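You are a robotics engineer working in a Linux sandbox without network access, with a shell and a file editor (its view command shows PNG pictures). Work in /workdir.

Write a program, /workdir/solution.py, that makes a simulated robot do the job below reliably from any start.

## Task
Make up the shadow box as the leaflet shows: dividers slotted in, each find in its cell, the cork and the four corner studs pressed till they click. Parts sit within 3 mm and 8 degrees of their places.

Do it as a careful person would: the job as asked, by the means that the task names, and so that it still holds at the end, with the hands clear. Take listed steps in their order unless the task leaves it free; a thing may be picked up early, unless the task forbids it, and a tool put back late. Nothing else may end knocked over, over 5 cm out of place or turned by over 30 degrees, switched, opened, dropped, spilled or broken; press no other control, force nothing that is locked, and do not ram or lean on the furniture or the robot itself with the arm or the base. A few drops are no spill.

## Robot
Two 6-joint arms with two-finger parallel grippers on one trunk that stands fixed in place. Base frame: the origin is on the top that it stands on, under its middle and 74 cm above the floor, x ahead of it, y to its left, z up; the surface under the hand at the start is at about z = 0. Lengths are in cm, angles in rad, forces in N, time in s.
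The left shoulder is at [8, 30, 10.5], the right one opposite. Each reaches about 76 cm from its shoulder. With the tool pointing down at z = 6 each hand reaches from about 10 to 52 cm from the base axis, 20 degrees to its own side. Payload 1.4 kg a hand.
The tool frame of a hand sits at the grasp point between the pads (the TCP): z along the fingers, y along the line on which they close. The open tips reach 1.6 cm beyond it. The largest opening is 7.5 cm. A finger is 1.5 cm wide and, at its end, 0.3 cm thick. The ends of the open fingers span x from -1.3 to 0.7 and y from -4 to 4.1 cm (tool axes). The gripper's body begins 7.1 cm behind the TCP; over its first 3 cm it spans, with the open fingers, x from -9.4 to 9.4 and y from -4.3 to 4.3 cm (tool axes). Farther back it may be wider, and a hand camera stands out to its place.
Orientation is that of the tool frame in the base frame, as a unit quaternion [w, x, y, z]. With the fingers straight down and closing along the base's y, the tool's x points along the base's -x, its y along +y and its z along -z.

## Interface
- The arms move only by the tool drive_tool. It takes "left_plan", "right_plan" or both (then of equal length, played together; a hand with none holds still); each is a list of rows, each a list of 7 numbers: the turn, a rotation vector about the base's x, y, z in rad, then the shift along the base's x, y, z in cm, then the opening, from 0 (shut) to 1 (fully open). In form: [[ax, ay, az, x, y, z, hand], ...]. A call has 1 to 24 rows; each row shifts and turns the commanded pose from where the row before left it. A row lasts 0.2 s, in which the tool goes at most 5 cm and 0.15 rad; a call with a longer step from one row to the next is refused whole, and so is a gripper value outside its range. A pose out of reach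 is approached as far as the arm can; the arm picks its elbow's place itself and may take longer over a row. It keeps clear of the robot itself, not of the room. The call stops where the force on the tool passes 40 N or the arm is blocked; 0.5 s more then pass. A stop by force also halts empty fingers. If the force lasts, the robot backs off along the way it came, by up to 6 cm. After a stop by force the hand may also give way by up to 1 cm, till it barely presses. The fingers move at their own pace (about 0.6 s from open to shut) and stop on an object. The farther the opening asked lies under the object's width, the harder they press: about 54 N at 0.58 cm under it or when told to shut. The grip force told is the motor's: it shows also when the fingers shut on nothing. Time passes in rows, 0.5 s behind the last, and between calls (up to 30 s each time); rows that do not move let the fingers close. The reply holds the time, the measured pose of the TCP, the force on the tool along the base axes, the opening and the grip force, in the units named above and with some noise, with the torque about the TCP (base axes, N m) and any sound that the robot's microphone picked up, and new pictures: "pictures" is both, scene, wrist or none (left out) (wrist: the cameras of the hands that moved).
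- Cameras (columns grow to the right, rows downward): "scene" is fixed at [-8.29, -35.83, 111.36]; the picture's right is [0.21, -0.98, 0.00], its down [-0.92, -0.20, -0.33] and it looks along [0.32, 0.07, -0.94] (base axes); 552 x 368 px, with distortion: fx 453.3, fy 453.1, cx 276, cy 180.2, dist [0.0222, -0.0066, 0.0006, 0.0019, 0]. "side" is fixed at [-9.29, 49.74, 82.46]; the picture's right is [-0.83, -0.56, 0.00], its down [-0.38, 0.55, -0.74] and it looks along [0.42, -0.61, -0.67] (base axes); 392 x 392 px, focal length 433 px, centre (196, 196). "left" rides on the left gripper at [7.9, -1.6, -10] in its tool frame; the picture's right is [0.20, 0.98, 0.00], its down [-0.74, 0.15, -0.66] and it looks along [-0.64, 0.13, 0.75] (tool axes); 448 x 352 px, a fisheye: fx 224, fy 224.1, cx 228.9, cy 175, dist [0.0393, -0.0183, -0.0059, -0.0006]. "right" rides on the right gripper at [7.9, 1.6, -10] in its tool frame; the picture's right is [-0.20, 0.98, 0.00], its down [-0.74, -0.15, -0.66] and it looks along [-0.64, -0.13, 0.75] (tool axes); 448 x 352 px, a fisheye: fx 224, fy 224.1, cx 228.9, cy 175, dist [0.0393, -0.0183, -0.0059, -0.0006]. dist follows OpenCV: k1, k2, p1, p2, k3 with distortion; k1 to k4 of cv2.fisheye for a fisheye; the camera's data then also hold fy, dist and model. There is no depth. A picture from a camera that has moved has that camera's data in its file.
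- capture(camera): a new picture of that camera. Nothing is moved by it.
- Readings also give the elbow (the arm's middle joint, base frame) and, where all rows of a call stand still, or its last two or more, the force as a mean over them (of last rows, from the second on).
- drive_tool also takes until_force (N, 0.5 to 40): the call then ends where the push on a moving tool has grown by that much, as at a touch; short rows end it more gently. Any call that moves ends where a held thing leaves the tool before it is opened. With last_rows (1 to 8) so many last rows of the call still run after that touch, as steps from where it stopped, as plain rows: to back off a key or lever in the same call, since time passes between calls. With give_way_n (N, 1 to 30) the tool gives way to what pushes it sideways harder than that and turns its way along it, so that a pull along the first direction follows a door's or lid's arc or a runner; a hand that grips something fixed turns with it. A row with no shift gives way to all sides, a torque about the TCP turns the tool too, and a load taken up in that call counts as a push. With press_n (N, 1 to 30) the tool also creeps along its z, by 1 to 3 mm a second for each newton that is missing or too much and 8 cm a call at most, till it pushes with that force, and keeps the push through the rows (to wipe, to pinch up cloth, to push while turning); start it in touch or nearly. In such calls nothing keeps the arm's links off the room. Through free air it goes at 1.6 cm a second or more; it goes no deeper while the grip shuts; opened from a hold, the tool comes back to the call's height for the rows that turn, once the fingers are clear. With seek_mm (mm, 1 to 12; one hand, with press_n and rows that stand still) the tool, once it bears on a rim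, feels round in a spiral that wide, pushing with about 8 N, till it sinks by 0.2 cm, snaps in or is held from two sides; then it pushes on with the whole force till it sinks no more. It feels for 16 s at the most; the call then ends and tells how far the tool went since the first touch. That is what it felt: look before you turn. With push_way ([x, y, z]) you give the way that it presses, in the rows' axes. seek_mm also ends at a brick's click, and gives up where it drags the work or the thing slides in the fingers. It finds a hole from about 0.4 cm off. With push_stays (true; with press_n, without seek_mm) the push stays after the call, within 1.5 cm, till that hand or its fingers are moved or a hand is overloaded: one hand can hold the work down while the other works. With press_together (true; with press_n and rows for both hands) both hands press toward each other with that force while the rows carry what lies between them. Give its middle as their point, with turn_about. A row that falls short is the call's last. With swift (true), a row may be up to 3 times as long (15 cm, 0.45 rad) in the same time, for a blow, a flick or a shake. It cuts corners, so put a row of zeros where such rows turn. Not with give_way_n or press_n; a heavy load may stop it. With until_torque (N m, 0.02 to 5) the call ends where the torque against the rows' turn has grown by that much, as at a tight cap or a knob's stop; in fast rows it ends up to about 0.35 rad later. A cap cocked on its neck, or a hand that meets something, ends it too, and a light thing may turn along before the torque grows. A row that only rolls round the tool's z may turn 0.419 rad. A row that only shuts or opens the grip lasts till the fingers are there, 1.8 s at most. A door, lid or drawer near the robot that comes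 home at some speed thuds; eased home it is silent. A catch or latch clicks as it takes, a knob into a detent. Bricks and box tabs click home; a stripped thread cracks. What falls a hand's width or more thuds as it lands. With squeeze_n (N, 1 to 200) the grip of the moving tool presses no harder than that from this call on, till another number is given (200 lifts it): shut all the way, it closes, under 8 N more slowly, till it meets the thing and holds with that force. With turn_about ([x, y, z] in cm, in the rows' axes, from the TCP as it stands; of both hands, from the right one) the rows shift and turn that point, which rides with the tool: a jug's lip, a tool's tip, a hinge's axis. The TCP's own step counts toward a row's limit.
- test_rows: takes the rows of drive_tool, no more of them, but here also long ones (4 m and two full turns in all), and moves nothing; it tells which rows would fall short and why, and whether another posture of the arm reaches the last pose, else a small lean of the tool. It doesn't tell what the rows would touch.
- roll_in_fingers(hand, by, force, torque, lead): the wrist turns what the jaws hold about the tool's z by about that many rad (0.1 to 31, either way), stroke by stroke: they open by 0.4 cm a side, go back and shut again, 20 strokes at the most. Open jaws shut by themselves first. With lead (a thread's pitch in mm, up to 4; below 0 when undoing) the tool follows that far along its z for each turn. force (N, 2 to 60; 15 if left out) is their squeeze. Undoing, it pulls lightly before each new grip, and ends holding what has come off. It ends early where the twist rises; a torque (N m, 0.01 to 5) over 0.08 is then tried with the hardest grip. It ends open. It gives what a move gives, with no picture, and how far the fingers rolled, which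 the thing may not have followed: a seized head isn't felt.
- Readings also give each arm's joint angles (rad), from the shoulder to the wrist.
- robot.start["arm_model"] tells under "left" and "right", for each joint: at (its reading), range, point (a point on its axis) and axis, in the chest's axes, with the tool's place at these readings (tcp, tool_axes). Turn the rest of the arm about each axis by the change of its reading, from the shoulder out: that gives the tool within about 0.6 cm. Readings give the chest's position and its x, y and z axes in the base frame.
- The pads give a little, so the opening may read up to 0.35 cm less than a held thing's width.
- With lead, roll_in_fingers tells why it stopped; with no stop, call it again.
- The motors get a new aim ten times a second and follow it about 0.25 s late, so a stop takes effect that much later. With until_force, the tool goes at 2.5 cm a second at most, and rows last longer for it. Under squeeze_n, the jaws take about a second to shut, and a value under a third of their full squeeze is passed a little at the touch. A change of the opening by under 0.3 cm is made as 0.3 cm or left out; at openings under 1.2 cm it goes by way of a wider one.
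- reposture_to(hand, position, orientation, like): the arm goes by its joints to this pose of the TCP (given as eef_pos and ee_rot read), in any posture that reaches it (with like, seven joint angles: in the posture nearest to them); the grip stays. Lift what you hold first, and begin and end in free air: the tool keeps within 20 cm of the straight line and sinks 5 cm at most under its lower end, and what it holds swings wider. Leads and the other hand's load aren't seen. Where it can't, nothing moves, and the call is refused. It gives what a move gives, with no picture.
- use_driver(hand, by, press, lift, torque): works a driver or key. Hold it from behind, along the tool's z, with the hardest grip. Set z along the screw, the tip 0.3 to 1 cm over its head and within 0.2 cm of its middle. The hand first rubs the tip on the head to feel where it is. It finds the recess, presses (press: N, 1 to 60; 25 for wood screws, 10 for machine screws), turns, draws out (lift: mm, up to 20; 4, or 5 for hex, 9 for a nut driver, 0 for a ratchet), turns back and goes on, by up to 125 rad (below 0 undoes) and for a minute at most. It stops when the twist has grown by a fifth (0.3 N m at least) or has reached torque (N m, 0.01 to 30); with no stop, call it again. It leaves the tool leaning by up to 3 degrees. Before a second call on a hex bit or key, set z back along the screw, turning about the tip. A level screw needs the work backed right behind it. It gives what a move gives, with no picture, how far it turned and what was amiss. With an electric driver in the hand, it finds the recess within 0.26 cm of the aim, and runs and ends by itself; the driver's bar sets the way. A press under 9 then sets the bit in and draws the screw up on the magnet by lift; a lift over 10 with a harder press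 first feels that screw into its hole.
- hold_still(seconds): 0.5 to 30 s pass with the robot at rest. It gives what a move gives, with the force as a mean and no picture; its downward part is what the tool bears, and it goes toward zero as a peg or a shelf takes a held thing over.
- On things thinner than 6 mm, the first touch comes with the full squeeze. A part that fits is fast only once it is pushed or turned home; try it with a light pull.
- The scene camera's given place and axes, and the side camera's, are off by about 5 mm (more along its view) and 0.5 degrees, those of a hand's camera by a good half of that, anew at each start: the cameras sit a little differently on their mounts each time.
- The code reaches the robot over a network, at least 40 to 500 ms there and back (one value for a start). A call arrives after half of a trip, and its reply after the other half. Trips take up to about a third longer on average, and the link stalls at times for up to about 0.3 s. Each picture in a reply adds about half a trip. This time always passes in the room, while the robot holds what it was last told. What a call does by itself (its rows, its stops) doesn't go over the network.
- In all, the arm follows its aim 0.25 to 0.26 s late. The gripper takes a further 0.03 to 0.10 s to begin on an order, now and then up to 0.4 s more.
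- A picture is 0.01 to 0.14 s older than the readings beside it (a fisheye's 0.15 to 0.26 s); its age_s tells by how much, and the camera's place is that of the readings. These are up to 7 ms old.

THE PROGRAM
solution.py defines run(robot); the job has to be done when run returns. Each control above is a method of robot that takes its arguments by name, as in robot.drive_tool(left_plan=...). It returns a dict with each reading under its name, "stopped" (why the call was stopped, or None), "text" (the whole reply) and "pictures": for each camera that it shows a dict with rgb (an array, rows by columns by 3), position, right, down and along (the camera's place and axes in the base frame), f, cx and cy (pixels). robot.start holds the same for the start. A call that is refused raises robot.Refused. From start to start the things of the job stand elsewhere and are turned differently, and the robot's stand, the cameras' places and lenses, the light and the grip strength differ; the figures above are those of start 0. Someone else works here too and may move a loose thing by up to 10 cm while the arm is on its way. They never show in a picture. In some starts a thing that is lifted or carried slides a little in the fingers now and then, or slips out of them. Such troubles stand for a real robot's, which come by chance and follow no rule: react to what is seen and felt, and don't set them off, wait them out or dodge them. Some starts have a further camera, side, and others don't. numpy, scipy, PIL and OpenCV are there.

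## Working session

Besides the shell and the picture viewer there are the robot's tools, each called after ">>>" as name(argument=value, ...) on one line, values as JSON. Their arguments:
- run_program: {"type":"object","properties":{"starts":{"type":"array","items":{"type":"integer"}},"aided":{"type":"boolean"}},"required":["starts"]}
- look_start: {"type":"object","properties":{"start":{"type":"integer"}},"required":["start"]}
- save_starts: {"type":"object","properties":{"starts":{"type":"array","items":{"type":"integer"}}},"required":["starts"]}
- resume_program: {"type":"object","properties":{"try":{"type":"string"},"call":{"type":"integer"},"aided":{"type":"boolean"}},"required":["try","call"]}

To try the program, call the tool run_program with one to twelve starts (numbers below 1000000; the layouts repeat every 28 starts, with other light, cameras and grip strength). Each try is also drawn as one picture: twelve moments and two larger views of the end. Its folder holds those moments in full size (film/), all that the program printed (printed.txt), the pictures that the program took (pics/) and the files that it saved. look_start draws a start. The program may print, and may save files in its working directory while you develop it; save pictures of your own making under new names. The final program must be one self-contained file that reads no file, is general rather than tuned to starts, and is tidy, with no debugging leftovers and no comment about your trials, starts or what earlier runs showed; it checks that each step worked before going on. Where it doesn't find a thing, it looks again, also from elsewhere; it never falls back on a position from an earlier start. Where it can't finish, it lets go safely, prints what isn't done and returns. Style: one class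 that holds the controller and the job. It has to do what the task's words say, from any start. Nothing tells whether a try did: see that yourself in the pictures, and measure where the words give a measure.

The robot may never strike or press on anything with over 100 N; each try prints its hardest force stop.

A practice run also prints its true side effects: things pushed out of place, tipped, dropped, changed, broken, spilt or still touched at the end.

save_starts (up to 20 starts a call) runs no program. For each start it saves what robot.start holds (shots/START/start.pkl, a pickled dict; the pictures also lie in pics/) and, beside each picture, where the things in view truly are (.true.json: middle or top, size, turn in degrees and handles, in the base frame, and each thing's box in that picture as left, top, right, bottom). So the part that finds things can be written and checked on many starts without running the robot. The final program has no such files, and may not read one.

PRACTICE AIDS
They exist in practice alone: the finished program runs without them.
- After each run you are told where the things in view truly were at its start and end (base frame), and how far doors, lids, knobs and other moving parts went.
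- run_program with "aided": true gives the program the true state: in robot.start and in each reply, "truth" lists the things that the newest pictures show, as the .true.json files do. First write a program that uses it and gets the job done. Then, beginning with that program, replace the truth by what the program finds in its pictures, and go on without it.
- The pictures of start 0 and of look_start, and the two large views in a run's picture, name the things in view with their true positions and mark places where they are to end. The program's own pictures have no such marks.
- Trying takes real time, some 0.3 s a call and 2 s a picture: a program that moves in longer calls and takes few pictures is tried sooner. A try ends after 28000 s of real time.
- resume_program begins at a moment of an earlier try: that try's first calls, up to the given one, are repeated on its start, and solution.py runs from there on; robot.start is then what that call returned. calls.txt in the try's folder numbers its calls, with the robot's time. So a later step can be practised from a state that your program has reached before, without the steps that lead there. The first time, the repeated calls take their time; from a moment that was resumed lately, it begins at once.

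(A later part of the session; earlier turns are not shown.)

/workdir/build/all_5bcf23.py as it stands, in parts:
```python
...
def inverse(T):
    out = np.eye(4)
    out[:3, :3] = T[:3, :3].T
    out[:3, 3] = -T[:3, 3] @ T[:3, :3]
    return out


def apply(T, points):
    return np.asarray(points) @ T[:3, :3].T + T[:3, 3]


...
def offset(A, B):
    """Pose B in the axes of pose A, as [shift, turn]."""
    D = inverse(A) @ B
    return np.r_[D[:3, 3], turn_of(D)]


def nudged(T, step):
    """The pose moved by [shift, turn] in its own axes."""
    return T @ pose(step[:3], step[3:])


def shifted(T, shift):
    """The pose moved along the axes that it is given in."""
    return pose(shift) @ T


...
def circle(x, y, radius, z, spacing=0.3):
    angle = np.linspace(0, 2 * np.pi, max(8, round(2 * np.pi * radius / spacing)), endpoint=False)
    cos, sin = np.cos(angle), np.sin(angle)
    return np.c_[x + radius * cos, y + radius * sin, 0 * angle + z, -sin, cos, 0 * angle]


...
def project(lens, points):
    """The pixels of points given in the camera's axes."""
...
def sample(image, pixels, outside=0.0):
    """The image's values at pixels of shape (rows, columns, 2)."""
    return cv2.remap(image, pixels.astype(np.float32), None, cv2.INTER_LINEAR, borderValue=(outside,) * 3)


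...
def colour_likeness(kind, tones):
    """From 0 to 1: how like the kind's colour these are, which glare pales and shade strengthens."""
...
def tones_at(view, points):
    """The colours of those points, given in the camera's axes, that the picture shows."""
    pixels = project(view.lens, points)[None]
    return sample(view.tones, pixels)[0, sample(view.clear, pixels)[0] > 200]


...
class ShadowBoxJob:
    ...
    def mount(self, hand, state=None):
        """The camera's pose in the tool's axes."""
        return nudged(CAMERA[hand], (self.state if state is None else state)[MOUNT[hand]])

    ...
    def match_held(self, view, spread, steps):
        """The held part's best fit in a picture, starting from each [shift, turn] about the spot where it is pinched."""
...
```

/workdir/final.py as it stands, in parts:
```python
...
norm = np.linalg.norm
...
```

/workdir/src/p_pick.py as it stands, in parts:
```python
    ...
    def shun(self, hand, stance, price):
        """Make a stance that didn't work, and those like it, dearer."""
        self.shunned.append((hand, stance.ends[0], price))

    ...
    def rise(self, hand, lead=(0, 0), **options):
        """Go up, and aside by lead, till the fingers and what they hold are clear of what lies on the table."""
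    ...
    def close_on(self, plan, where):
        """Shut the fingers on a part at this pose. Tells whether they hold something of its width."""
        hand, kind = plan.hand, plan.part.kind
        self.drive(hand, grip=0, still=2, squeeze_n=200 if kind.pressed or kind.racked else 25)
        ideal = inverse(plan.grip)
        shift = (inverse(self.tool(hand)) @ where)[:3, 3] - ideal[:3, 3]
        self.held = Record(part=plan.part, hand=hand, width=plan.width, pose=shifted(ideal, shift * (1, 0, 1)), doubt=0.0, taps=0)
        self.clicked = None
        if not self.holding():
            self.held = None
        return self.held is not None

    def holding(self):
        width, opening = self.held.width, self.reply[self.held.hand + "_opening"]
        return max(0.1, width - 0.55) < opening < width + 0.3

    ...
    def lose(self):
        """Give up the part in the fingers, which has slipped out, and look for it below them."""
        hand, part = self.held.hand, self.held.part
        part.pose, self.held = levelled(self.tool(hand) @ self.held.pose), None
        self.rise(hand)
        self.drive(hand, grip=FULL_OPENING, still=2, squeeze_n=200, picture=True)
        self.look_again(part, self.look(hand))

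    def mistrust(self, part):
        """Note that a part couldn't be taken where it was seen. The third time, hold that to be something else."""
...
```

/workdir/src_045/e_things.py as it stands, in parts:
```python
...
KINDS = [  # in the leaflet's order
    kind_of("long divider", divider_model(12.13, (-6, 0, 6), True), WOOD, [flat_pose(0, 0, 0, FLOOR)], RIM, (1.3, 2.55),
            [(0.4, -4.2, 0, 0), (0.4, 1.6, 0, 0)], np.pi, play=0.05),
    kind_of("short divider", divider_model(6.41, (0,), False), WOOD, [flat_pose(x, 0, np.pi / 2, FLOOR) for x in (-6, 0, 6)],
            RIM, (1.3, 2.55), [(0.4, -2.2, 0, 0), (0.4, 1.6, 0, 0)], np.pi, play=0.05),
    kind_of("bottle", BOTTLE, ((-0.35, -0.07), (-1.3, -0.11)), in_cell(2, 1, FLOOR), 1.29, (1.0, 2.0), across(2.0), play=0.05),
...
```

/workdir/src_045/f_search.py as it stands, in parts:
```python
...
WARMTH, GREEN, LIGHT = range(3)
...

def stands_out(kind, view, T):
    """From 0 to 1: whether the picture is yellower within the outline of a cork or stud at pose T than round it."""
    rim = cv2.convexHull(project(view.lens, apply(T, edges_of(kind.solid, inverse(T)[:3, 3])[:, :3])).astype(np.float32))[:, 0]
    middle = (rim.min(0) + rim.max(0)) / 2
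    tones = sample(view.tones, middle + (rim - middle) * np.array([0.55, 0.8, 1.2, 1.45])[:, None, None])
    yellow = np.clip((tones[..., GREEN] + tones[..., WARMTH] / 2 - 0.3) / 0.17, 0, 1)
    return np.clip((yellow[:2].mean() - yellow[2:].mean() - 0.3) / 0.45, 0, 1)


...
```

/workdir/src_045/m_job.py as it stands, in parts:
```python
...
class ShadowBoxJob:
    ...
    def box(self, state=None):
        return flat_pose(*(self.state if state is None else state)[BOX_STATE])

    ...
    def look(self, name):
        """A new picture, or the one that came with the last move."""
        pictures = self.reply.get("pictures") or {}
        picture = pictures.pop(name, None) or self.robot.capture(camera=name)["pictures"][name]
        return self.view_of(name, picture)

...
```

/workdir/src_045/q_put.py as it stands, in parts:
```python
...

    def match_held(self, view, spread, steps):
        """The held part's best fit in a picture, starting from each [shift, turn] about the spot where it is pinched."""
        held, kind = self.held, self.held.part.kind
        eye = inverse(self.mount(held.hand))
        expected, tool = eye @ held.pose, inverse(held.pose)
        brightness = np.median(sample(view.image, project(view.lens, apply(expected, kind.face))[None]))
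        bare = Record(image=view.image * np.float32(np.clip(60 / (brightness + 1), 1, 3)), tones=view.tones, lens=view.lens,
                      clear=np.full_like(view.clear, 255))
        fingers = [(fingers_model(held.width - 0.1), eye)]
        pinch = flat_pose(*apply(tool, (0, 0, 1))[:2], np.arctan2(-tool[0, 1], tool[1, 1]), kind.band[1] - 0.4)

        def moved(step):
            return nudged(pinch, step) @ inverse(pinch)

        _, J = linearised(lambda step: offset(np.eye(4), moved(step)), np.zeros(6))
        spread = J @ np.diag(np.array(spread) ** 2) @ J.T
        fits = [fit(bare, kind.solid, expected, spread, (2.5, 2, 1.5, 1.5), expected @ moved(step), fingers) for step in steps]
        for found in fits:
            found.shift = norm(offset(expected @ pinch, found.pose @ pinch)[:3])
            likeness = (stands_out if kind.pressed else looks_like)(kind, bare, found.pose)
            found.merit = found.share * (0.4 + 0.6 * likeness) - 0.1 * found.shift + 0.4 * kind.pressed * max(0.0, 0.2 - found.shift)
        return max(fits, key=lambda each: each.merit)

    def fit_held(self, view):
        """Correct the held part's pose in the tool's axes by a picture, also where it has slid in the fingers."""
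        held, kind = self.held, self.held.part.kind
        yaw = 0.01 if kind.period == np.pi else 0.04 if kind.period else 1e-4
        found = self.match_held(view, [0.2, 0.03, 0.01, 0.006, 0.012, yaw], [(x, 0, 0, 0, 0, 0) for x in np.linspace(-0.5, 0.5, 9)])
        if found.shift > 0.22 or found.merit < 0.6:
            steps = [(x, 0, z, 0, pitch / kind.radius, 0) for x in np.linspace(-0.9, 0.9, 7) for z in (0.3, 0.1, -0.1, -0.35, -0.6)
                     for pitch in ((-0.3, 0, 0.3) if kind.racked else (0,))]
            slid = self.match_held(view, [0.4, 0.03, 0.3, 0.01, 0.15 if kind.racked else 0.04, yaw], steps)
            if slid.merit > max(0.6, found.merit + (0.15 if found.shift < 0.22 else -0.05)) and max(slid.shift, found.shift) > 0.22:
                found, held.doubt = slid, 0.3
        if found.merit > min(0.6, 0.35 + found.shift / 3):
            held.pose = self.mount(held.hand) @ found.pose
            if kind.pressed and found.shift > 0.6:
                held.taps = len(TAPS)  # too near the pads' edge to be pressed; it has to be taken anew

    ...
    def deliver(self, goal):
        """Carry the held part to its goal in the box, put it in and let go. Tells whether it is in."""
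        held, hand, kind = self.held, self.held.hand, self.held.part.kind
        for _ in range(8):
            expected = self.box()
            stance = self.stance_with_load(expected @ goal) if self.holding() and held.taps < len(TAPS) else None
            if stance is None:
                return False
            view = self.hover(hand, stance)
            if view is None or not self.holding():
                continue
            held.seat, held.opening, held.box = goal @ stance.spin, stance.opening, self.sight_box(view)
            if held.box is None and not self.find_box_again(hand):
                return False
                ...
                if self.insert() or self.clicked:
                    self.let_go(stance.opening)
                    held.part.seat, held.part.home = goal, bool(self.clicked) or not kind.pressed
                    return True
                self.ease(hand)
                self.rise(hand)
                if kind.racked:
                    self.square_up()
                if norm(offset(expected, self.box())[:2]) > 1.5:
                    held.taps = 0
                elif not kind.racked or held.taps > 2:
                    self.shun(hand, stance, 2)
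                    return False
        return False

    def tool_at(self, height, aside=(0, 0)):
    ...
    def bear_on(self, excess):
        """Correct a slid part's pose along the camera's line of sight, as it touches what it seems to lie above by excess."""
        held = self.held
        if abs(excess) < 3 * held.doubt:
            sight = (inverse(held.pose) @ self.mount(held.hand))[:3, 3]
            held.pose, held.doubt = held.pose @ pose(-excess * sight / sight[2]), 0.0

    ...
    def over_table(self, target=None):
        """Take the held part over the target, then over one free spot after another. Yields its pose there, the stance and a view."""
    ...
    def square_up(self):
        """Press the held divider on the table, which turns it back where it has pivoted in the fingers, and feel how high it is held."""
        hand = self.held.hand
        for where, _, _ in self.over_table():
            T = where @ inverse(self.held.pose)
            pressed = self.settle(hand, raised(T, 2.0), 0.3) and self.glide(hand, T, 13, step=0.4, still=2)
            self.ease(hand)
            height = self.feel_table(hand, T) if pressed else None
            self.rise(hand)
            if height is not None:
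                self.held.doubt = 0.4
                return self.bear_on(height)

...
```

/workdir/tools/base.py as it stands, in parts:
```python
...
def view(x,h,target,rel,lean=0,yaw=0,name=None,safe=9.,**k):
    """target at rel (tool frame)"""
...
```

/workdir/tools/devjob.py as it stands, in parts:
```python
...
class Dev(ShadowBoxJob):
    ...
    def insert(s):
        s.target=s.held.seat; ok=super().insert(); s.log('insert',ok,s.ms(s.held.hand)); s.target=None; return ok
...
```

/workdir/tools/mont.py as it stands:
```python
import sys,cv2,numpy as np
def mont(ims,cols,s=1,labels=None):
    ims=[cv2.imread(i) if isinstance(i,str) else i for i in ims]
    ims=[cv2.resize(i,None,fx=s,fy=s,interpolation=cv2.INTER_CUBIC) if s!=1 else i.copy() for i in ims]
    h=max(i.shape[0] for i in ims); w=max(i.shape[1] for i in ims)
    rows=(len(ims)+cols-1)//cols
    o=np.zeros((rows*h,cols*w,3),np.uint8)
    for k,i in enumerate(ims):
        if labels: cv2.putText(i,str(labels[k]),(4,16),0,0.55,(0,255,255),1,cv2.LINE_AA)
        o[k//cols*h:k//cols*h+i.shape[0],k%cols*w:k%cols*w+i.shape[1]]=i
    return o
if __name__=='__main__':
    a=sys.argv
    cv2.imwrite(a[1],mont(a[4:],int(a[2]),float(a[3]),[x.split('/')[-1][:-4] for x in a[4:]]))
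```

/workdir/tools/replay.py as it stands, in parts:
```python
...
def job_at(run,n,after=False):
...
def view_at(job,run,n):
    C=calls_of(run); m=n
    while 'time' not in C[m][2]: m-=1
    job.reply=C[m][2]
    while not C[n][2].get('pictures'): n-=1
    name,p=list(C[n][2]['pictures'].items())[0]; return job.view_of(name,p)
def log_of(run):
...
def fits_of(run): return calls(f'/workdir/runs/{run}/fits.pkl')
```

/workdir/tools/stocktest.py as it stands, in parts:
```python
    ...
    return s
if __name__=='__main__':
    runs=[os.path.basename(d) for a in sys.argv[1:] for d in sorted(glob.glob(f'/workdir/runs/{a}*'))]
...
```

View /workdir/v/a.png

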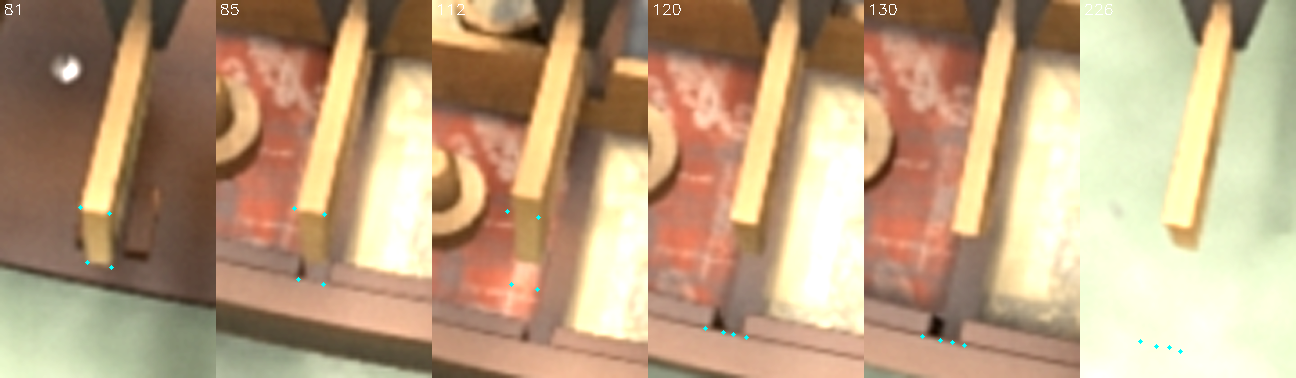

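```bash
cd /workdir; grep -n "def tones_at" -A12 src/*.py | cut -d- -f3- ; grep -n "def colour_likeness" -A10 src/*.py| cut -d- -f3-; grep -n "^WOOD\|^GREEN\|WARMTH =" src/*.py; sed -n 154,160p src/e_things.py; sed -n 89,97p src/e_things.py; cat tools/devjob.py | grep -n "def fit_held" -A22
cat > /tmp/y.py <<'E'
import sys; sys.path.insert(0,'/workdir/tools')
from replay import *
np.set_printoptions(precision=2,suppress=True,linewidth=200)
run='045_start284'; F=fits_of(run)
for n in (81,83,85,112,120):
    job=job_at(run,n); v=view_at(job,run,n)
    it=[x[4][0] for x in F if x[0]<=n and x[4][0]][-1]; T=it[1]
    s=np.sign((inverse(T)[:3,3])[0]); k=KINDS[1]
    P=np.array([[s*x,0,2.55] for x in (3.4,4.4,5,5.6,6.1)]+[[s*6.41,0,z] for z in (2.2,1.7,1.2,0.7,0.3)]+[[s*6.41,0,z] for z in (-.4,-.9)])
    t=sample(v.tones,project(v.lens,apply(T,P))[None])[0]
    print(n,t.T,np.array([colour_likeness(k,x) for x in t]),sep='\n')
E
cd tools; python /tmp/y.py
```

```text
src/f_search.py:102:def tones_at(view, points):
    """The colours of those points, given in the camera's axes, that the picture shows."""
    pixels = project(view.lens, points)[None]
    return sample(view.tones, pixels)[0, sample(view.clear, pixels)[0] > 200]


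def looks_like(kind, view, T):
    """From 0 to 1: whether the top of a part at pose T in the camera's axes shows, and in the kind's colour."""
    tones = tones_at(view, apply(T, kind.face))
    if not len(tones):
        return 0.0
    return min(1.0, 1.6 * colour_likeness(kind, np.median(tones, 0)) ** 0.5) * min(1.0, 2.5 * len(tones) / len(kind.face))

src/f_search.py:93:def colour_likeness(kind, tones):
    """From 0 to 1: how like the kind's colour these are, which glare pales and shade strengthens."""
    scale = (0.12, 0.04) + 0.07 * abs(kind.colours.mean(0))
    pale, strong = kind.colours / scale
    seen, way = tones[..., :LIGHT] / scale - pale, strong - pale
    miss = seen - np.clip(seen @ way / (way @ way), 0, 1)[..., None] * way
    return np.exp(-0.5 * (miss ** 2).sum(-1))


def tones_at(view, points):
    """The colours of those points, given in the camera's axes, that the picture shows."""
src/e_things.py:170:WOOD = (0.4, 0.07), (0.6, 0.09)
    spins = [flat_pose(0, 0, turn) for turn in np.arange(0, 2 * np.pi - 0.01, period or 15 * DEG)]
    return Record(name=name, solid=solid, colours=np.array(colours), goals=goals, entry=entry, band=band, holds=holds, period=period,
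                  spins=spins, pressed=pressed, play=play, bright=bright, racked=width < 1, shallow=entry - goals[0][2, 3] < 0.3,
                  height=height, radius=norm(plane[gap < 0.1], axis=1).max(), face=plane[gap < -min(0.3, 0.35 * width)] + (0, 0, height),
                  around=plane[(gap > 0.35) & (gap < 0.8), :2])


    corners[0], corners[-1] = (-half_length, whole_side), (half_length, whole_side)
    lines = []
    for (x, z), (next_x, next_z) in zip(corners, corners[1:] + corners[:1]):
        lines += [line((x, y, z), (next_x, y, next_z), 0.7 if z == next_z else 0.25) for y in (-0.205, 0.205)]
        lines.append(line((x, -0.16, z), (x, 0.16, z), 0.05))
    return model(blocks=blocks, lines=lines)


def disc_model(radius):
44:    def fit_held(s,view):
45-        s.merits=[]; b=s.held.pose; ok=super().fit_held(view); s.log(' held merit',' '.join('%.2f'%m for m in s.merits),f(s.held.pose[:3,3]-b[:3,3]),f(offset(b,s.held.pose)[3:]*1e3,0),'SLID' if s.held.doubt else '',s.ms(view.hand))
46-        s.pic(view,'held',[(s.held.part.kind.solid,inverse(s.mount(view.hand))@s.held.pose,())]); return ok
47-    def bear_on(s,e):
48-        super().bear_on(e); s.log(' BLOCKED excess %.2f'%e,s.ms(s.held.hand))
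49-    def fit_box(s,view,others=(),**k):
50-        r=super().fit_box(view,others,**k)
51-        if sys._getframe(1).f_code.co_name=='fitted':
52-            o=offset(s.box(),s.camera(view.hand,view.q)@r.pose); s.log(' box share %.2f n %d'%(r.share,r.count),f(o[:3]),f(o[3:]*1e3,0)); s.lastbox=(s.filled_box(),r.pose,others)
53-        return r
54-    def sight_box(s,view):
55-        s.seen=super().sight_box(view); return s.seen
56-    def pic(s,view,name,items):
57-        with open('fits.pkl','ab') as o: pickle.dump((s.robot.n,name,view.hand,view.gripper,items+[getattr(s,'lastbox',None)]),o)
58-    def check_seat(s,part,view,box):
59-        kind, expected = part.kind, inverse(view.camera) @ box @ part.seat
60-        c=fit(view, kind.solid, expected, [0.2, 0.2, 0.05, 0.03, 0.03, 0.1 if kind.period else 1e-4], (4, 3, 2, 1.5), others=s.others_in(view, part)); m=offset(expected,c.pose)
61-        ok=super().check_seat(part,view,box)
62-        s.log('SEATED' if ok else 'UNSEEN',part.kind.name,'rating %.2f share %.2f n %d'%(c.share*(.5+.5*looks_like(kind,view,c.pose)),c.share,c.count),f(m[:3]),f(m[3:]*1e3,0))
63-        s.pic(view,'seated',[(part.kind.solid,c.pose,())])
64-        return ok
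65-    def inspect(s,parts,hand):
66-        if len(parts)>1: s.log('FINAL'); s.snap('final')
81
[[ 0.54  0.56  0.55  0.54  0.52  0.64  0.55  0.52  0.49  0.42  0.27  0.24]
 [ 0.06  0.09  0.09  0.08  0.08  0.14  0.13  0.12  0.11  0.09 -0.03 -0.02]
 [-0.45 -0.13 -0.1  -0.02  0.05 -0.47 -0.42 -0.37 -0.32 -0.33 -0.78 -0.9 ]]
[0.91 1.   1.   1.   1.   0.51 0.67 0.74 0.8  0.96 0.08 0.07]
83
[[ 0.5   0.52  0.53  0.52  0.5   0.63  0.57  0.53  0.51  0.5   0.48  0.36]
 [ 0.06  0.08  0.08  0.08  0.08  0.13  0.13  0.12  0.11  0.05 -0.1  -0.09]
 [-0.2   0.01  0.02  0.03  0.07 -0.41 -0.35 -0.3  -0.26 -0.24 -0.28 -0.31]]
[0.94 1.   1.   0.99 1.   0.66 0.68 0.76 0.85 0.78 0.   0.  ]
85
[[ 0.53  0.53  0.52  0.52  0.5   0.64  0.56  0.5   0.31  0.21  0.27  0.3 ]
 [ 0.08  0.08  0.08  0.08  0.08  0.11  0.1   0.07 -0.01 -0.04 -0.04 -0.04]
 [-0.01  0.1   0.08  0.04  0.08 -0.46 -0.43 -0.44 -0.51 -0.49 -0.27 -0.23]]
[1.   1.   1.   1.   1.   0.88 0.96 0.98 0.2  0.02 0.04 0.04]
112
[[ 0.54  0.55  0.55  0.52  0.51  0.58  0.53  0.51  0.35  0.51  0.54  0.54]
 [ 0.08  0.09  0.08  0.08  0.09  0.11  0.1   0.08 -0.05 -0.09 -0.1  -0.11]
 [-0.12  0.06  0.08  0.06 -0.02 -0.4  -0.35 -0.32  0.05  0.03 -0.03 -0.18]]
[1.   1.   1.   1.   1.   0.93 0.94 1.   0.04 0.   0.   0.  ]
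120
[[ 0.49  0.48  0.58  0.37  0.23  0.29  0.25  0.23  0.22  0.22  0.23  0.24]
 [ 0.08  0.07  0.06 -0.09 -0.06 -0.03 -0.03 -0.04 -0.04 -0.04 -0.04 -0.04]
 [ 0.08  0.14 -0.54 -0.52 -0.66 -0.55 -0.48 -0.44 -0.41 -0.39 -0.36 -0.36]]
[1.   0.99 0.88 0.   0.01 0.08 0.05 0.03 0.03 0.03 0.03 0.03]
```

```bash
cd /workdir; cat > /tmp/y.py <<'E'
import sys; sys.path.insert(0,'/workdir/tools')
from replay import *
from multiprocessing import Pool
np.set_printoptions(precision=2,suppress=True,linewidth=200)
def endl(kind,view,T):
    end=np.sign(inverse(T)[0,3])*abs(kind.face[:,0]).max()
    end=np.sign(end)*kind.solid.lines[:,0].max()
    P=np.r_[[(end-np.sign(end)*x,0,2.55) for x in np.linspace(0.3,1.5,5)],[(end,0,z) for z in np.linspace(0.3,2.3,7)]]
    t=tones_at(view,apply(T,P))
    return (len(t), np.percentile(colour_likeness(kind,t),15) if len(t) else -1)
def one(run):
    out=[]
    try: F=fits_of(run); L=log_of(run)
    except Exception as e: return run+' '+repr(e)
    for n,nm,hand,gr,items in F:
        if nm!='held': continue
        l=[x for x in L if x[0]==n and 'held merit' in x[1]]
        if not l or not l[0][2].racked: continue
        job=job_at(run,n); v=view_at(job,run,n); v.clear=np.full_like(v.clear,255)
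        c,e=endl(l[0][2],v,items[0][1])
        out.append('%d%s%s:%s'%(n,l[0][2].name[0].upper(),'*' if 'SLID' in l[0][1] else '','%.2f'%e if c else '-'))
    return run[4:]+' '+' '.join(out[:22])
if __name__=='__main__':
    runs=[os.path.basename(r) for r in sorted(glob.glob('/workdir/runs/04[45]_start*'))]
    for r in Pool(4).imap(one,runs): print(r)
E
cd tools; nproc; time python /tmp/y.py
```

```text
2
start271 64L:- 67L:- 69L:- 86S:0.57 88S:0.79 90S:0.70 107S:0.55 109S:0.19 111S:0.52 128S:0.25 130S:0.77 132S:0.38
start272 57L:0.25 59L:0.88 61L:0.89 83S:0.28 85S:0.45 87S:0.56 108S:0.19 110S:0.11 112S:0.13 119S:0.12 138S:0.29 140S:0.03 142S:0.02
start273 61L:- 64L:- 66L:- 88S:0.71 90S:0.62 92S:0.10 109S:0.45 111S:0.06 113S:0.08 128S:0.49 130S:0.09 132S:0.21 142S:0.01
start274 59L:- 62L:- 64L:- 84S:0.79 86S:0.77 88S:0.83 106S:0.62 108S:0.72 110S:0.92 132S:0.48 134S:0.74 136S:0.64 144S:0.35
start275 58L:- 60L:- 62L:- 86S:0.35 88S:0.77 90S:0.86 106S:0.50 108S:0.83 110S:0.90 129S:0.50 131S:0.64 133S:0.59
start276 63L:0.73 65L:0.51 67L:0.64 75L:0.67 94S:0.65 96S:0.74 98S:0.80 117S:0.80 119S:0.91 121S:0.15 140S:0.22 142S:0.77 144S:0.76
start277 63L:- 66L:- 68L:- 86S:0.68 88S:0.78 90S:0.70 105S:0.68 107S:0.53 109S:0.92 134S:0.32 136S:0.88 138S:0.88
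start278 60L:- 63L:- 65L:- 92L:- 94L:- 117S:0.47 119S:0.79 121S:0.75 139S:0.60 141S:0.92 143S:0.93 161S:0.38 163S:0.56 165S:0.55
start279 55L*:- 58L*:- 60L*:- 78S:0.77 80S:0.69 82S:0.25 98S:0.43 100S:0.96 102S:0.79 122S:0.61 124S:0.86 126S*:0.66
start280 56L:0.22 58L:0.88 60L:0.89 81S:0.69 83S:0.59 85S:0.51 103S:0.47 105S:0.12 107S:0.06 125S:0.27 127S:0.04 129S:0.02
start281 57L:0.81 59L:0.06 61L:0.06 70L*:0.79 91S:0.49 93S:0.90 95S:0.89 104S:0.90 121S:0.56 123S:0.65 125S:0.56 132S:0.67 152S:0.77 154S:0.72 156S:0.79
start282 65L:- 68L:- 70L:- 87S:0.65 89S:0.69 91S:0.69 107S:0.75 109S:0.78 111S:0.66 127S:0.47 129S:0.82 131S:0.80 137S:0.65
start272 56L:0.19 58L:0.91 60L:0.88 80S:0.28 82S:0.65 84S:0.75 106S:0.31 108S:0.13 110S:0.07 126S:0.34 128S:0.02 130S:0.01
start283 59L:- 62L:- 64L:- 85S:0.59 87S:0.76 89S:0.72 104S:0.60 106S:0.81 108S:0.87 123S:0.40 125S:0.82 127S:0.84
start284 59L:- 61L:- 63L:- 81S:0.66 83S:0.72 85S*:0.52 112S:0.27 114S*:0.00 117S*:0.01 120S*:0.01 130S:0.01 140S:0.00 147S:0.00 156S:0.00 162S:0.00 169S:0.00 179S:0.00 189S:0.00 198S:0.00 206S:0.00 214S:0.00 226S:0.02
start285 62L:0.64 64L:0.79 66L:0.81 87S:0.57 89S:0.83 91S:0.74 107S:0.49 109S:0.69 111S:0.75 130S:0.28 132S:0.86 134S:0.38
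start286 64L:- 67L:- 69L:- 87S:0.60 89S:0.76 91S:0.77 99S:0.20 105S:0.06 113S:0.03 123S*:0.51 144S:0.55 146S:0.18 148S:0.94 172S:0.34 174S:0.98 176S:0.32
start287 59L:0.28 61L:0.92 63L:0.95 81S:0.62 83S:0.77 85S:0.68 101S:0.28 103S:0.11 105S:0.16 123S:0.66 125S:0.18 127S:0.17
start292 56L:- 58L:- 60L:- 79S:0.83 81S:0.68 83S:0.82 108S:0.57 110S:0.57 112S:0.78 137S:0.38 139S:0.33 141S:0.19
start294 61L:0.43 63L:0.57 79L:- 82L:- 85L:- 93L:- 103L:- 112L:- 121L:- 129L:- 139L:- 149L:- 179S:0.72 181S:0.86 183S:0.89 232S:0.88 234S:0.95 236S:0.98 246S:0.92 256S:0.94 265S:0.97 285S:0.61
start300 60L:0.35 62L:0.95 64L:0.93 89S:0.21 91S:0.73 93S:0.78 119S:0.18 121S:0.23 123S:0.35 146S:0.23 148S:0.02 150S:0.02
start301 61L:- 64L:- 66L:- 84S*:0.43 86S*:0.49 88S*:0.22 104S:0.45 106S:0.00 108S:0.02 125S:0.49 127S:0.14 129S:0.06
start304 63L:0.53 65L:0.75 67L:0.59 86S:0.72 88S:0.76 90S:0.86 108S:0.70 110S:0.76 112S:0.69 131S:0.41 133S:0.81 135S:0.85
start328 60L:0.45 62L:0.82 64L:0.79 84S:0.34 86S:0.84 88S:0.86 111S:0.29 113S:0.36 115S:0.27 137S:0.42 139S:0.07 141S:0.07
real	0m6.136s
user	0m8.616s
sys	0m2.027s
```

```bash
cd /workdir; grep -l "SLID" runs/0[34][0-9]_start*/log.txt | wc -l; cat > /tmp/y.py <<'E'
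import sys; sys.path.insert(0,'/workdir/tools')
from replay import *
from multiprocessing import Pool
np.set_printoptions(precision=2,suppress=True,linewidth=200)
def one(run):
    out=[]; ims=[]
    try: F=[x for x in fits_of(run) if x[1]=='held']; L=log_of(run)
    except Exception as e: return [],[]
    prev=None
    for n,nm,hand,gr,items in F:
        l=[x for x in L if x[0]==n and 'held merit' in x[1]]
        if not l or not l[0][2].racked: continue
        m=re.findall(r'\[([^\]]*)\]',l[0][1]); d=np.array(m[0].split(),float); r=np.array(m[1].split(),float)/1e3
        two=len(l[0][1].split('[')[0].split())==4
        if not ('SLID' in l[0][1] and two and (norm(d)>0.2 or abs(r[1])>0.03)): continue
        job=job_at(run,n); v=view_at(job,run,n); kind=l[0][2]
        after=job.mount(hand)@items[0][1]
        before=nudged(after,np.r_[0,0,0,-r]); before[:3,3]=after[:3,3]-d
        job.held=Record(part=Record(kind=kind),hand=hand,width=0.4,pose=before,doubt=0,taps=0)
        a=job.match_held(v,[0.2,0.03,0.01,0.006,0.012,0.01],[(0,0,0,0,0,0)])
        nxt=[x[1] for x in L if x[0]>n and x[1].startswith('insert')][:1]
        out.append('%s #%d %s unmoved %.2f sh %.2f | %s | %s'%(run,n,kind.name[0],a.merit,a.shift,l[0][1][11:62],nxt[0][:12] if nxt else ''))
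    return out,ims
if __name__=='__main__':
    runs=[os.path.basename(r) for r in sorted(glob.glob('/workdir/runs/03[5-9]_start*')+glob.glob('/workdir/runs/04[1-5]_start*'))]
    for r,_ in Pool(2).imap(one,runs):
        for x in r: print(x)
E
cd tools; time python /tmp/y.py
```

```text
54
035_start221 #86 s unmoved 0.61 sh 0.00 | 0.62 0.75 [0.31 -0.00 -0.18] [-1 -80 -4] SLID  | insert False
035_start221 #114 s unmoved 0.49 sh 0.04 | 0.66 0.77 [0.29 -0.00 -0.13] [-1 -63 -3] SLID  | insert False
035_start221 #161 s unmoved 0.52 sh 0.12 | 0.71 0.84 [0.30 -0.00 -0.01] [-1 -52 -2] SLID miss  | insert False
036_start227 #62 l unmoved 0.50 sh 0.02 | 0.67 0.74 [0.41 0.01 0.05] [-7 -42 -5] SLID  | insert True 
036_start228 #111 s unmoved 0.56 sh 0.03 | 0.56 0.77 [-0.69 -0.01 0.22] [-4 2 1] SLID  | insert True 
036_start228 #146 s unmoved 0.51 sh 0.04 | 0.67 0.72 [-0.69 -0.01 0.41] [0 50 -3] SLID  | insert True 
036_start228 #148 s unmoved 0.76 sh 0.02 | 0.75 0.80 [0.32 -0.02 0.04] [6 -36 -1] SLID  | insert True 
039_start251 #101 s unmoved 0.63 sh 0.06 | 0.79 0.86 [0.28 0.00 -0.32] [3 -10 -3] SLID  | insert True 
039_start251 #126 s unmoved 0.76 sh 0.16 | 0.79 0.86 [0.27 0.03 -0.23] [-1 109 -16] SLID miss  | insert False
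039_start251 #147 s unmoved 0.65 sh 0.05 | 0.68 0.76 [-0.42 -0.03 -0.21] [-0 -7 10] SLID  | insert True 
039_start252 #131 s unmoved 0.64 sh 0.23 | 0.82 0.79 [-0.33 -0.01 -0.03] [-0 -22 1] SLID  | insert True 
039_start255 #93 s unmoved 0.57 sh 0.07 | 0.58 0.79 [0.07 -0.01 -0.28] [-1 -115 -5] SLID miss | insert True 
041_start264 #81 l unmoved 0.59 sh 0.03 | 0.66 0.72 [0.21 0.01 -0.26] [-1 -12 2] SLID miss [0 | insert True 
044_start279 #55 l unmoved 0.47 sh 0.07 | 0.47 0.66 [0.48 -0.03 -0.55] [0 -45 3] SLID  | insert True 
044_start281 #70 l unmoved 0.61 sh 0.06 | 0.66 0.86 [-0.36 0.01 0.10] [2 -22 5] SLID miss [-0 | insert True 
045_start284 #85 s unmoved 0.65 sh 0.01 | 0.69 0.81 [0.38 -0.00 0.43] [1 -105 4] SLID miss [0 | insert False
045_start284 #114 s unmoved 0.50 sh 0.01 | 0.58 0.67 [0.23 0.01 -0.24] [2 96 1] SLID miss [0.2 | insert False
045_start284 #117 s unmoved 0.46 sh 0.03 | 0.59 0.76 [0.30 -0.00 -0.15] [1 82 -7] SLID miss [0 | insert False
045_start284 #120 s unmoved 0.47 sh 0.06 | 0.47 0.70 [0.01 0.00 0.03] [-3 117 -2] SLID miss [0 | insert False
045_start286 #123 s unmoved 0.51 sh 0.14 | 0.60 0.75 [-0.55 -0.00 -0.25] [-2 -79 -4] SLID miss | insert True 
045_start301 #84 s unmoved 0.70 sh 0.02 | 0.71 0.77 [-0.10 -0.00 -0.07] [-4 -40 3] SLID  | insert True 
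real	0m3.297s
user	0m3.610s
sys	0m1.366s
```

```bash
cd /workdir; cat > /tmp/y.py <<'E'
import sys; sys.path.insert(0,'/workdir/tools')
from replay import *
from multiprocessing import Pool
np.set_printoptions(precision=2,suppress=True,linewidth=200)
def endl(kind,view,T):
    side=np.sign(inverse(T)[0,3]); end=kind.solid.lines[:,0].max()
    top=project(view.lens,apply(T,np.array([(side*(end-x),0,2.55) for x in (2.2,1.9,1.6,0.6,0.45,0.3)])))
    face=project(view.lens,apply(T,np.array([(side*end,0,z) for z in (2.0,1.8,1.6,0.65,0.5,0.35)])))
    r=[]
    for px in (top,face):
        if (sample(view.clear,px[None])<200).any() or norm(px[0]-px[-1])<5: r.append(0); continue
        t=sample(view.tones,px[None])[0]
        r.append(norm((t[:3].mean(0)-t[3:].mean(0))[:2]/(0.15,0.05)))
    return r
def one(run):
    out=[]
    try: F=fits_of(run); L=log_of(run)
    except Exception as e: return run+' '+repr(e)
    for n,nm,hand,gr,items in F:
        if nm!='held': continue
        l=[x for x in L if x[0]==n and 'held merit' in x[1]]
        if not l or not l[0][2].racked: continue
        job=job_at(run,n); v=view_at(job,run,n); v.clear=np.full_like(v.clear,255)
        e=endl(l[0][2],v,items[0][1])
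        out.append((n,l[0][2].name[0].upper()+('*' if 'SLID' in l[0][1] else ''),e))
    return run,out
if __name__=='__main__':
    runs=[os.path.basename(r) for r in sorted(glob.glob('/workdir/runs/04[45]_start*')+glob.glob('/workdir/runs/039_start*')+['035_start221','036_start228'])]
    A=[]
    for r,o in Pool(2).imap(one,runs):
        A+=[max(e) for n,k,e in o if '284' not in r]
        bad=['%d%s:%.1f/%.1f'%(n,k,*e) for n,k,e in o if max(e)>1.4]
        if bad: print(r,' '.join(bad[:14]))
    print(len(A),np.percentile(A,[50,75,90,95,99]))
E
cd tools; time python /tmp/y.py
```

```text
039_start248 106S:0.5/2.2 124S:0.3/1.6 127S:0.4/3.7
039_start251 147S*:0.1/1.8
039_start252 83S:0.3/1.4
039_start253 162S:0.2/1.9
039_start254 128S:0.3/1.4 130S:0.3/2.8
039_start257 111S:0.2/2.3 131S:0.1/1.8
039_start258 129S:0.1/1.5
044_start272 59L:0.2/1.5
044_start273 92S:0.1/1.9 109S:0.3/1.9 111S:0.1/2.6 128S:0.3/1.8 132S:0.1/2.7 142S:0.1/2.3
044_start278 143S:0.2/1.9 163S:0.2/1.8 165S:0.2/1.9
044_start280 103S:0.3/1.5 105S:0.3/1.9 107S:0.2/1.8
044_start281 59L:0.2/1.8 61L:0.1/1.7 70L*:0.8/1.8 152S:0.1/2.0 154S:0.2/2.0 156S:0.2/2.0
045_start272 60L:0.2/1.6
045_start283 104S:0.6/1.5 106S:0.4/1.9 108S:0.3/1.8 123S:0.4/1.8 125S:0.1/2.2 127S:0.2/2.3
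045_start284 85S*:0.1/3.4 112S:0.3/3.5 114S*:0.3/1.8 117S*:3.6/0.5 120S*:3.2/0.0 130S:2.9/0.0 140S:2.8/0.0 147S:3.1/0.0 156S:2.6/0.0 162S:2.4/0.0 169S:2.9/0.0 179S:2.3/0.0 189S:2.4/0.0 198S:1.8/0.0
045_start286 91S:0.1/1.7 99S:0.1/2.9 105S:0.1/2.5 113S:0.0/1.6
045_start287 127S:0.4/1.7
045_start294 61L:0.2/1.4 232S:0.3/1.7 246S:0.1/1.8 256S:0.1/1.5 285S:0.2/1.4
045_start301 106S:0.3/2.2 108S:0.2/1.6 127S:0.3/1.6
045_start328 64L:0.2/1.9
035_start221 114S*:2.9/0.0 116S*:2.8/0.0 126S:3.1/0.0 133S:3.1/0.0 142S:3.2/0.0 151S:2.9/0.0 161S*:3.0/0.0 169S:2.9/0.0 179S:3.1/0.0 187S:2.7/0.0 194S:2.9/0.0 201S:2.9/0.0 210S:2.9/0.0 222S:3.2/0.0
036_start228 148S*:0.1/1.5
497 [0.5  0.97 1.68 2.18 3.11]
real	0m7.701s
user	0m11.919s
sys	0m1.584s
```

```bash
cd /workdir; python - <<'E'
s=open('/tmp/y.py').read()
a=s.index('    top=project'); b=s.index('    return r\n')
s=s[:a]+'''    top=project(view.lens,apply(T,np.array([(side*(end-x),0,2.55) for x in np.linspace(0.3,2.3,6)])))
    face=project(view.lens,apply(T,np.array([(side*end,0,z) for z in np.linspace(0.35,1.85,4)])))
    r=[]
    for px in (top,face):
        if (sample(view.clear,px[None])<200).any() or norm(px[0]-px[-1])<5: r.append(0); continue
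        t=sample(view.tones,px[None])[0]
        d=norm(np.diff(t[:,:2],axis=0)/(0.15,0.05),axis=1)
        r.append(d.max()-d.min())
'''+s[b:]
s=s.replace('max(e)>1.4','max(e)>1.1')
open('/tmp/y.py','w').write(s)
E
cd tools; time python /tmp/y.py | cut -c1-220
```

```text
039_start248 127S:0.3/1.6
039_start251 147S*:0.1/1.3
039_start252 135S*:0.2/1.2
039_start253 61L:0.1/1.2 162S:0.1/1.6
039_start255 93S*:1.1/0.4
044_start273 90S:0.1/1.8 92S:0.1/2.0 109S:0.6/1.3 111S:0.4/2.6 128S:0.1/2.0 130S:0.2/1.6 132S:0.1/2.9 142S:0.2/5.3
044_start279 82S:0.1/1.2
044_start280 105S:0.1/1.2 107S:0.2/1.4
044_start281 57L:0.2/1.3 70L*:0.3/1.3 156S:0.2/1.1
045_start283 125S:0.1/1.2 127S:0.2/1.3
045_start284 85S*:0.1/1.2 112S:0.2/2.5 114S*:1.5/1.2 117S*:2.3/0.0 120S*:4.0/0.0 130S:2.4/0.0 140S:2.0/0.0 147S:3.0/0.0 156S:1.8/0.0 162S:2.9/0.0 169S:2.5/0.0 179S:3.1/0.0 189S:2.9/0.0 198S:2.4/0.0
045_start286 91S:0.1/1.3 99S:0.0/1.7 105S:0.1/1.5 113S:0.3/1.4
045_start287 125S:0.2/1.4
045_start292 79S:0.2/1.1
045_start301 104S:0.3/1.1 125S:0.3/1.5 127S:0.3/2.2
035_start221 86S*:1.2/0.4 114S*:2.7/0.0 116S*:3.2/0.0 126S:2.4/0.0 133S:2.3/0.0 142S:2.0/0.0 151S:3.4/0.0 161S*:3.9/0.0 169S:3.4/0.0 179S:3.2/0.0 187S:3.4/0.0 194S:2.3/0.0 201S:2.7/0.0 210S:2.5/0.0
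497 [0.25 0.64 1.06 1.53 3.39]
real	0m7.321s
user	0m11.967s
sys	0m1.350s
```

```bash
cd /workdir; python - <<'E'
import sys; sys.path.insert(0,'tools'); from ed import *
sub('src/f_search.py','''def stands_out(kind, view, T):''','''def overshoots(kind, view, T):
    """From 0 to 1: whether the colour jumps along the top of a divider at pose T, as it does where that reaches beyond the real one."""
    lengths = np.sign(inverse(T)[0, 3]) * (kind.solid.lines[:, 0].max() - np.linspace(0.3, 2.3, 6))
    tones = tones_at(view, apply(T, np.c_[lengths, np.zeros(6), np.full(6, kind.height)]))
    return np.clip(np.ptp(norm(np.diff(tones[:, :LIGHT], axis=0) / (0.15, 0.05), axis=1)) - 0.7, 0, 1) if len(tones) == 6 else 0.0


def stands_out(kind, view, T):''')
sub('src/q_put.py','''    def match_held(self, view, spread, steps):
        """The held part's best fit in a picture, starting from each [shift, turn] about the spot where it is pinched."""''','''    def match_held(self, view, spread, steps, price=0.1):
        """The held part's best fit in a picture, starting from each [shift, turn] about the spot where it is pinched.

        Each centimetre that a fit moves that spot takes the price off its merit.
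        """''')
sub('src/q_put.py','''- 0.1 * found.shift + 0.4 * kind.pressed * max(0.0, 0.2 - found.shift)
''','''- price * found.shift + 0.4 * kind.pressed * max(0.0, 0.2 - found.shift)
            found.merit -= 0.25 * overshoots(kind, bare, found.pose) if kind.racked else 0
''')
sub('src/q_put.py','''        found = self.match_held(view, [0.2, 0.03, 0.01, 0.006, 0.012, yaw], [(x, 0, 0, 0, 0, 0) for x in np.linspace(-0.5, 0.5, 9)])
        if found.shift > 0.22 or found.merit < 0.6:
''','''        sure = held.squared and held.taps < 2
        steps = [(x, 0, 0, 0, 0, 0) for x in ([0] if sure else np.linspace(-0.5, 0.5, 9))]
        found = self.match_held(view, [0.2, 0.03, 0.01, 0.006, 0.012, yaw], steps)
        if not sure and (found.shift > 0.22 or found.merit < 0.6):
''')
sub('src/q_put.py','''        held, hand, kind = self.held, self.held.hand, self.held.part.kind
        for _ in range(8):
            expected = self.box()''','''        held, hand, kind = self.held, self.held.hand, self.held.part.kind
        tries = 3 if kind.racked else 1
        for _ in range(8):
            expected = self.box()''')
sub('src/q_put.py','''                if norm(offset(expected, self.box())[:2]) > 1.5:
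                    held.taps = 0
                elif not kind.racked or held.taps > 2:
                    self.shun(hand, stance, 2)
                    return False
''','''                held.taps = 0
                tries -= norm(offset(expected, self.box())[:2]) < 1.5
                if not tries:
                    self.shun(hand, stance, 2)
                    return False
''')
sub('src/q_put.py','''        """Press the held divider on the table, which turns it back where it has pivoted in the fingers, and feel how high it is held."""
        hand = self.held.hand
        for where, _, _ in self.over_table():
            T = where @ inverse(self.held.pose)
''','''        """Press the held divider on the table, which turns it back where it has pivoted in the fingers.

        Then feel how high it is held, and see against the bare table how far along its length.
        """
        held, hand = self.held, self.held.hand
        for where, _, _ in self.over_table():
            T = where @ inverse(held.pose)
''')
sub('src/q_put.py','''            self.rise(hand)
            if height is not None:
                self.held.doubt = 0.4
                return self.bear_on(height)
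''','''            self.rise(hand, still=1, picture=True)
            if height is not None and self.holding():
                held.doubt = 0.4
                self.bear_on(height)
                steps = [(x, 0, 0, 0, pitch, 0) for x in np.linspace(-2.7, 2.7, 37) for pitch in (-0.04, 0, 0.04)]
                found = self.match_held(self.look(hand), [1.5, 0.03, 0.06, 0.006, 0.03, 0.01], steps, 0.03)
                held.squared = found.merit > 0.6
                if held.squared:
                    held.pose = self.mount(hand) @ found.pose
                return
''')
sub('src/p_pick.py',"        self.held = Record(part=plan.part, hand=hand, width=plan.width, pose=shifted(ideal, shift * (1, 0, 1)), doubt=0.0, taps=0)",
"        self.held = Record(part=plan.part, hand=hand, width=plan.width, pose=shifted(ideal, shift * (1, 0, 1)),\n                           doubt=0.0, taps=0, squared=False)")
E
cat tools/build.sh; cat tools/dev.py | head -20; grep -n "def match_held" -A4 tools/devjob.py; grep -n "SQUARE_UP\|  table \|square_up ->" runs/035_start221/log.txt runs/039_start251/log.txt runs/04[45]*/log.txt | grep -A0 "SQUARE\|square" | cut -c1-80; grep -n "def look(" -A10 src/m_job.py
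```

```text
#!/bin/bash
# the self-contained program
cd /workdir; cat src/[a-z]_*.py > final.py; python -m pyflakes final.py 2>/dev/null; python -c "import ast;ast.parse(open('final.py').read())"; wc final.py
# dev helpers: recording robot wrapper and replay
from lib import *
class Rec:
    """wraps the robot, logs calls and replies (with pictures) to calls.pkl"""
    def __init__(s,robot):
        s.r=robot; s.Refused=robot.Refused; s.f=open('calls.pkl','wb'); s.start=robot.start; s.n=0; s.truth={}
        pickle.dump(('start',{},robot.start),s.f); s.f.flush()
    def __getattr__(s,name):
        def call(**k):
            r=getattr(s.r,name)(**k); s.n+=1; pickle.dump((name,k,r),s.f); s.f.flush(); return r
        return call
def calls(path):
    f=open(path,'rb'); out=[]
    while True:
        try: out.append(pickle.load(f))
        except (EOFError,pickle.UnpicklingError): return out
class Fake:
    """kinematic stand-in that returns the start pictures"""
    class Refused(Exception): pass
    def __init__(s,n):
42:    def match_held(s,*a):
43-        r=super().match_held(*a); s.merits.append(r.merit); return r
44-    def fit_held(s,view):
45-        s.merits=[]; b=s.held.pose; ok=super().fit_held(view); s.log(' held merit',' '.join('%.2f'%m for m in s.merits),f(s.held.pose[:3,3]-b[:3,3]),f(offset(b,s.held.pose)[3:]*1e3,0),'SLID' if s.held.doubt else '',s.ms(view.hand))
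46-        s.pic(view,'held',[(s.held.part.kind.solid,inverse(s.mount(view.hand))@s.held.pose,())]); return ok
runs/035_start221/log.txt:52:#104 t234 SQUARE_UP
--
runs/035_start221/log.txt:61:#112 t248   square_up -> None 
runs/035_start221/log.txt:158:#212 t430 SQUARE_UP
--
runs/035_start221/log.txt:167:#220 t445   square_up -> None 
--
runs/039_start251/log.txt:96:#136 t275 SQUARE_UP
--
runs/039_start251/log.txt:106:#145 t290   square_up -> None 
--
runs/044_start278/log.txt:33:#82 t218 SQUARE_UP
--
runs/044_start278/log.txt:42:#90 t236   square_up -> None 
--
runs/045_start284/log.txt:53:#101 t221 SQUARE_UP
--
runs/045_start284/log.txt:63:#110 t239   square_up -> None 
runs/045_start284/log.txt:166:#216 t436 SQUARE_UP
--
runs/045_start284/log.txt:175:#224 t454   square_up -> None 
285:    def look(self, name):
286-        """A new picture, or the one that came with the last move."""
287-        pictures = self.reply.get("pictures") or {}
288-        picture = pictures.pop(name, None) or self.robot.capture(camera=name)["pictures"][name]
289-        return self.view_of(name, picture)
290-
291-    def look_from(self, hand, q, grip=None, onward=()):
292-        """A picture from these joint angles, or None. At rest in free air, an aim that has strayed is set right."""
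293-        if not self.travel(hand, q, onward, grip=grip, still=2, picture=True):
294-            return None
295-        view, strayed = self.look(hand), offset(self.aim[hand], self.reading(hand))
```

```bash
cd /workdir; tools/build.sh; cat tools/lib.py | head -8; cat > /tmp/y.py <<'E'
import sys,time; sys.path.insert(0,'/workdir/tools')
from replay import *
np.set_printoptions(precision=2,suppress=True,linewidth=200)
ims=[]
for run,n in (('045_start284',109),('045_start284',223),('035_start221',111),('035_start221',219),('039_start251',144),('044_start278',89)):
    F=[x for x in fits_of(run) if x[1]=='held' and x[0]<=n][-1]; L=log_of(run); hand=F[2]
    kind=[x for x in L if x[0]<=n][-1][2]
    h=[float(x[1].split()[-1]) for x in L if x[1].startswith('table') and x[0]<=n][-1]
    job=job_at(run,n); v=view_at(job,run,n)
    job.held=Record(part=Record(kind=kind),hand=hand,width=0.4,pose=job.mount(hand)@F[4][0][1],doubt=0.4,taps=0,squared=False)
    job.bear_on(h); b=job.held.pose; t=time.time()
    steps=[(x,0,0,0,p,0) for x in np.linspace(-2.7,2.7,37) for p in (-0.04,0,0.04)]
    f=job.match_held(v,[1.5,0.03,0.06,0.006,0.03,0.01],steps,0.03)
    print(run,n,kind.name,h,'merit %.2f'%f.merit,offset(b,job.mount(hand)@f.pose),'%.1fs'%(time.time()-t))
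    im=np.clip(v.image[::-1,::-1,::-1][190:330,180:260]*1.3,0,255).astype(np.uint8); im=cv2.resize(im,None,fx=2.8,fy=2.8,interpolation=cv2.INTER_CUBIC)
    e=kind.solid.lines[:,0].max()
    for T,c in ((inverse(job.mount(hand))@b,(0,0,255)),(f.pose,(255,255,0))):
        for a in [(sx*e,sy*.2,z) for sx in (1,-1) for sy in (1,-1) for z in (0,2.55)]:
            u=project(v.lens,apply(T,np.array(a,float))); cv2.circle(im,(int((447-u[0]-180+.5)*2.8),int((351-u[1]-190+.5)*2.8)),2,c,-1)
    ims.append(im)
cv2.imwrite('/workdir/v/a.png',np.hstack(ims))
E
cd tools; python /tmp/y.py
```

```text
  2307  16365 128071 final.py
# dev loader: executes the source pieces in one namespace
import glob as _g, pickle, sys, time, json, os
import hashlib as _h
_src=''.join(open(_f).read() for _f in sorted(_g.glob('/workdir/src/[a-z]_*.py'))) if not os.environ.get('SRC') else open(os.environ['SRC']).read()
_f='/workdir/build/all_%s.py'%_h.md5(_src.encode()).hexdigest()[:6]
if not os.path.exists(_f): open(_f,'w').write(_src)
exec(compile(_src,_f,'exec'),globals()); SOURCE=_f
np.set_printoptions(precision=3,suppress=True,linewidth=170)
045_start284 109 short divider -0.43 merit 0.67 [-0.58 -0.    0.07 -0.    0.04 -0.  ] 1.0s
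045_start284 223 short divider 0.23 merit 0.52 [-1.71  0.01  0.01 -0.    0.01 -0.01] 1.0s
035_start221 111 short divider 0.18 merit 0.76 [ 0.55  0.    0.01  0.   -0.01  0.  ] 1.0s
035_start221 219 short divider 0.25 merit 0.62 [ 1.6  0.   0.   0.   0.  -0. ] 1.0s
039_start251 144 short divider -0.28 merit 0.84 [ 0.43 -0.05  0.02 -0.   -0.01  0.01] 1.0s
044_start278 89 long divider -0.18 merit 0.62 [ 0.03  0.02  0.02 -0.   -0.   -0.  ] 1.5s
```

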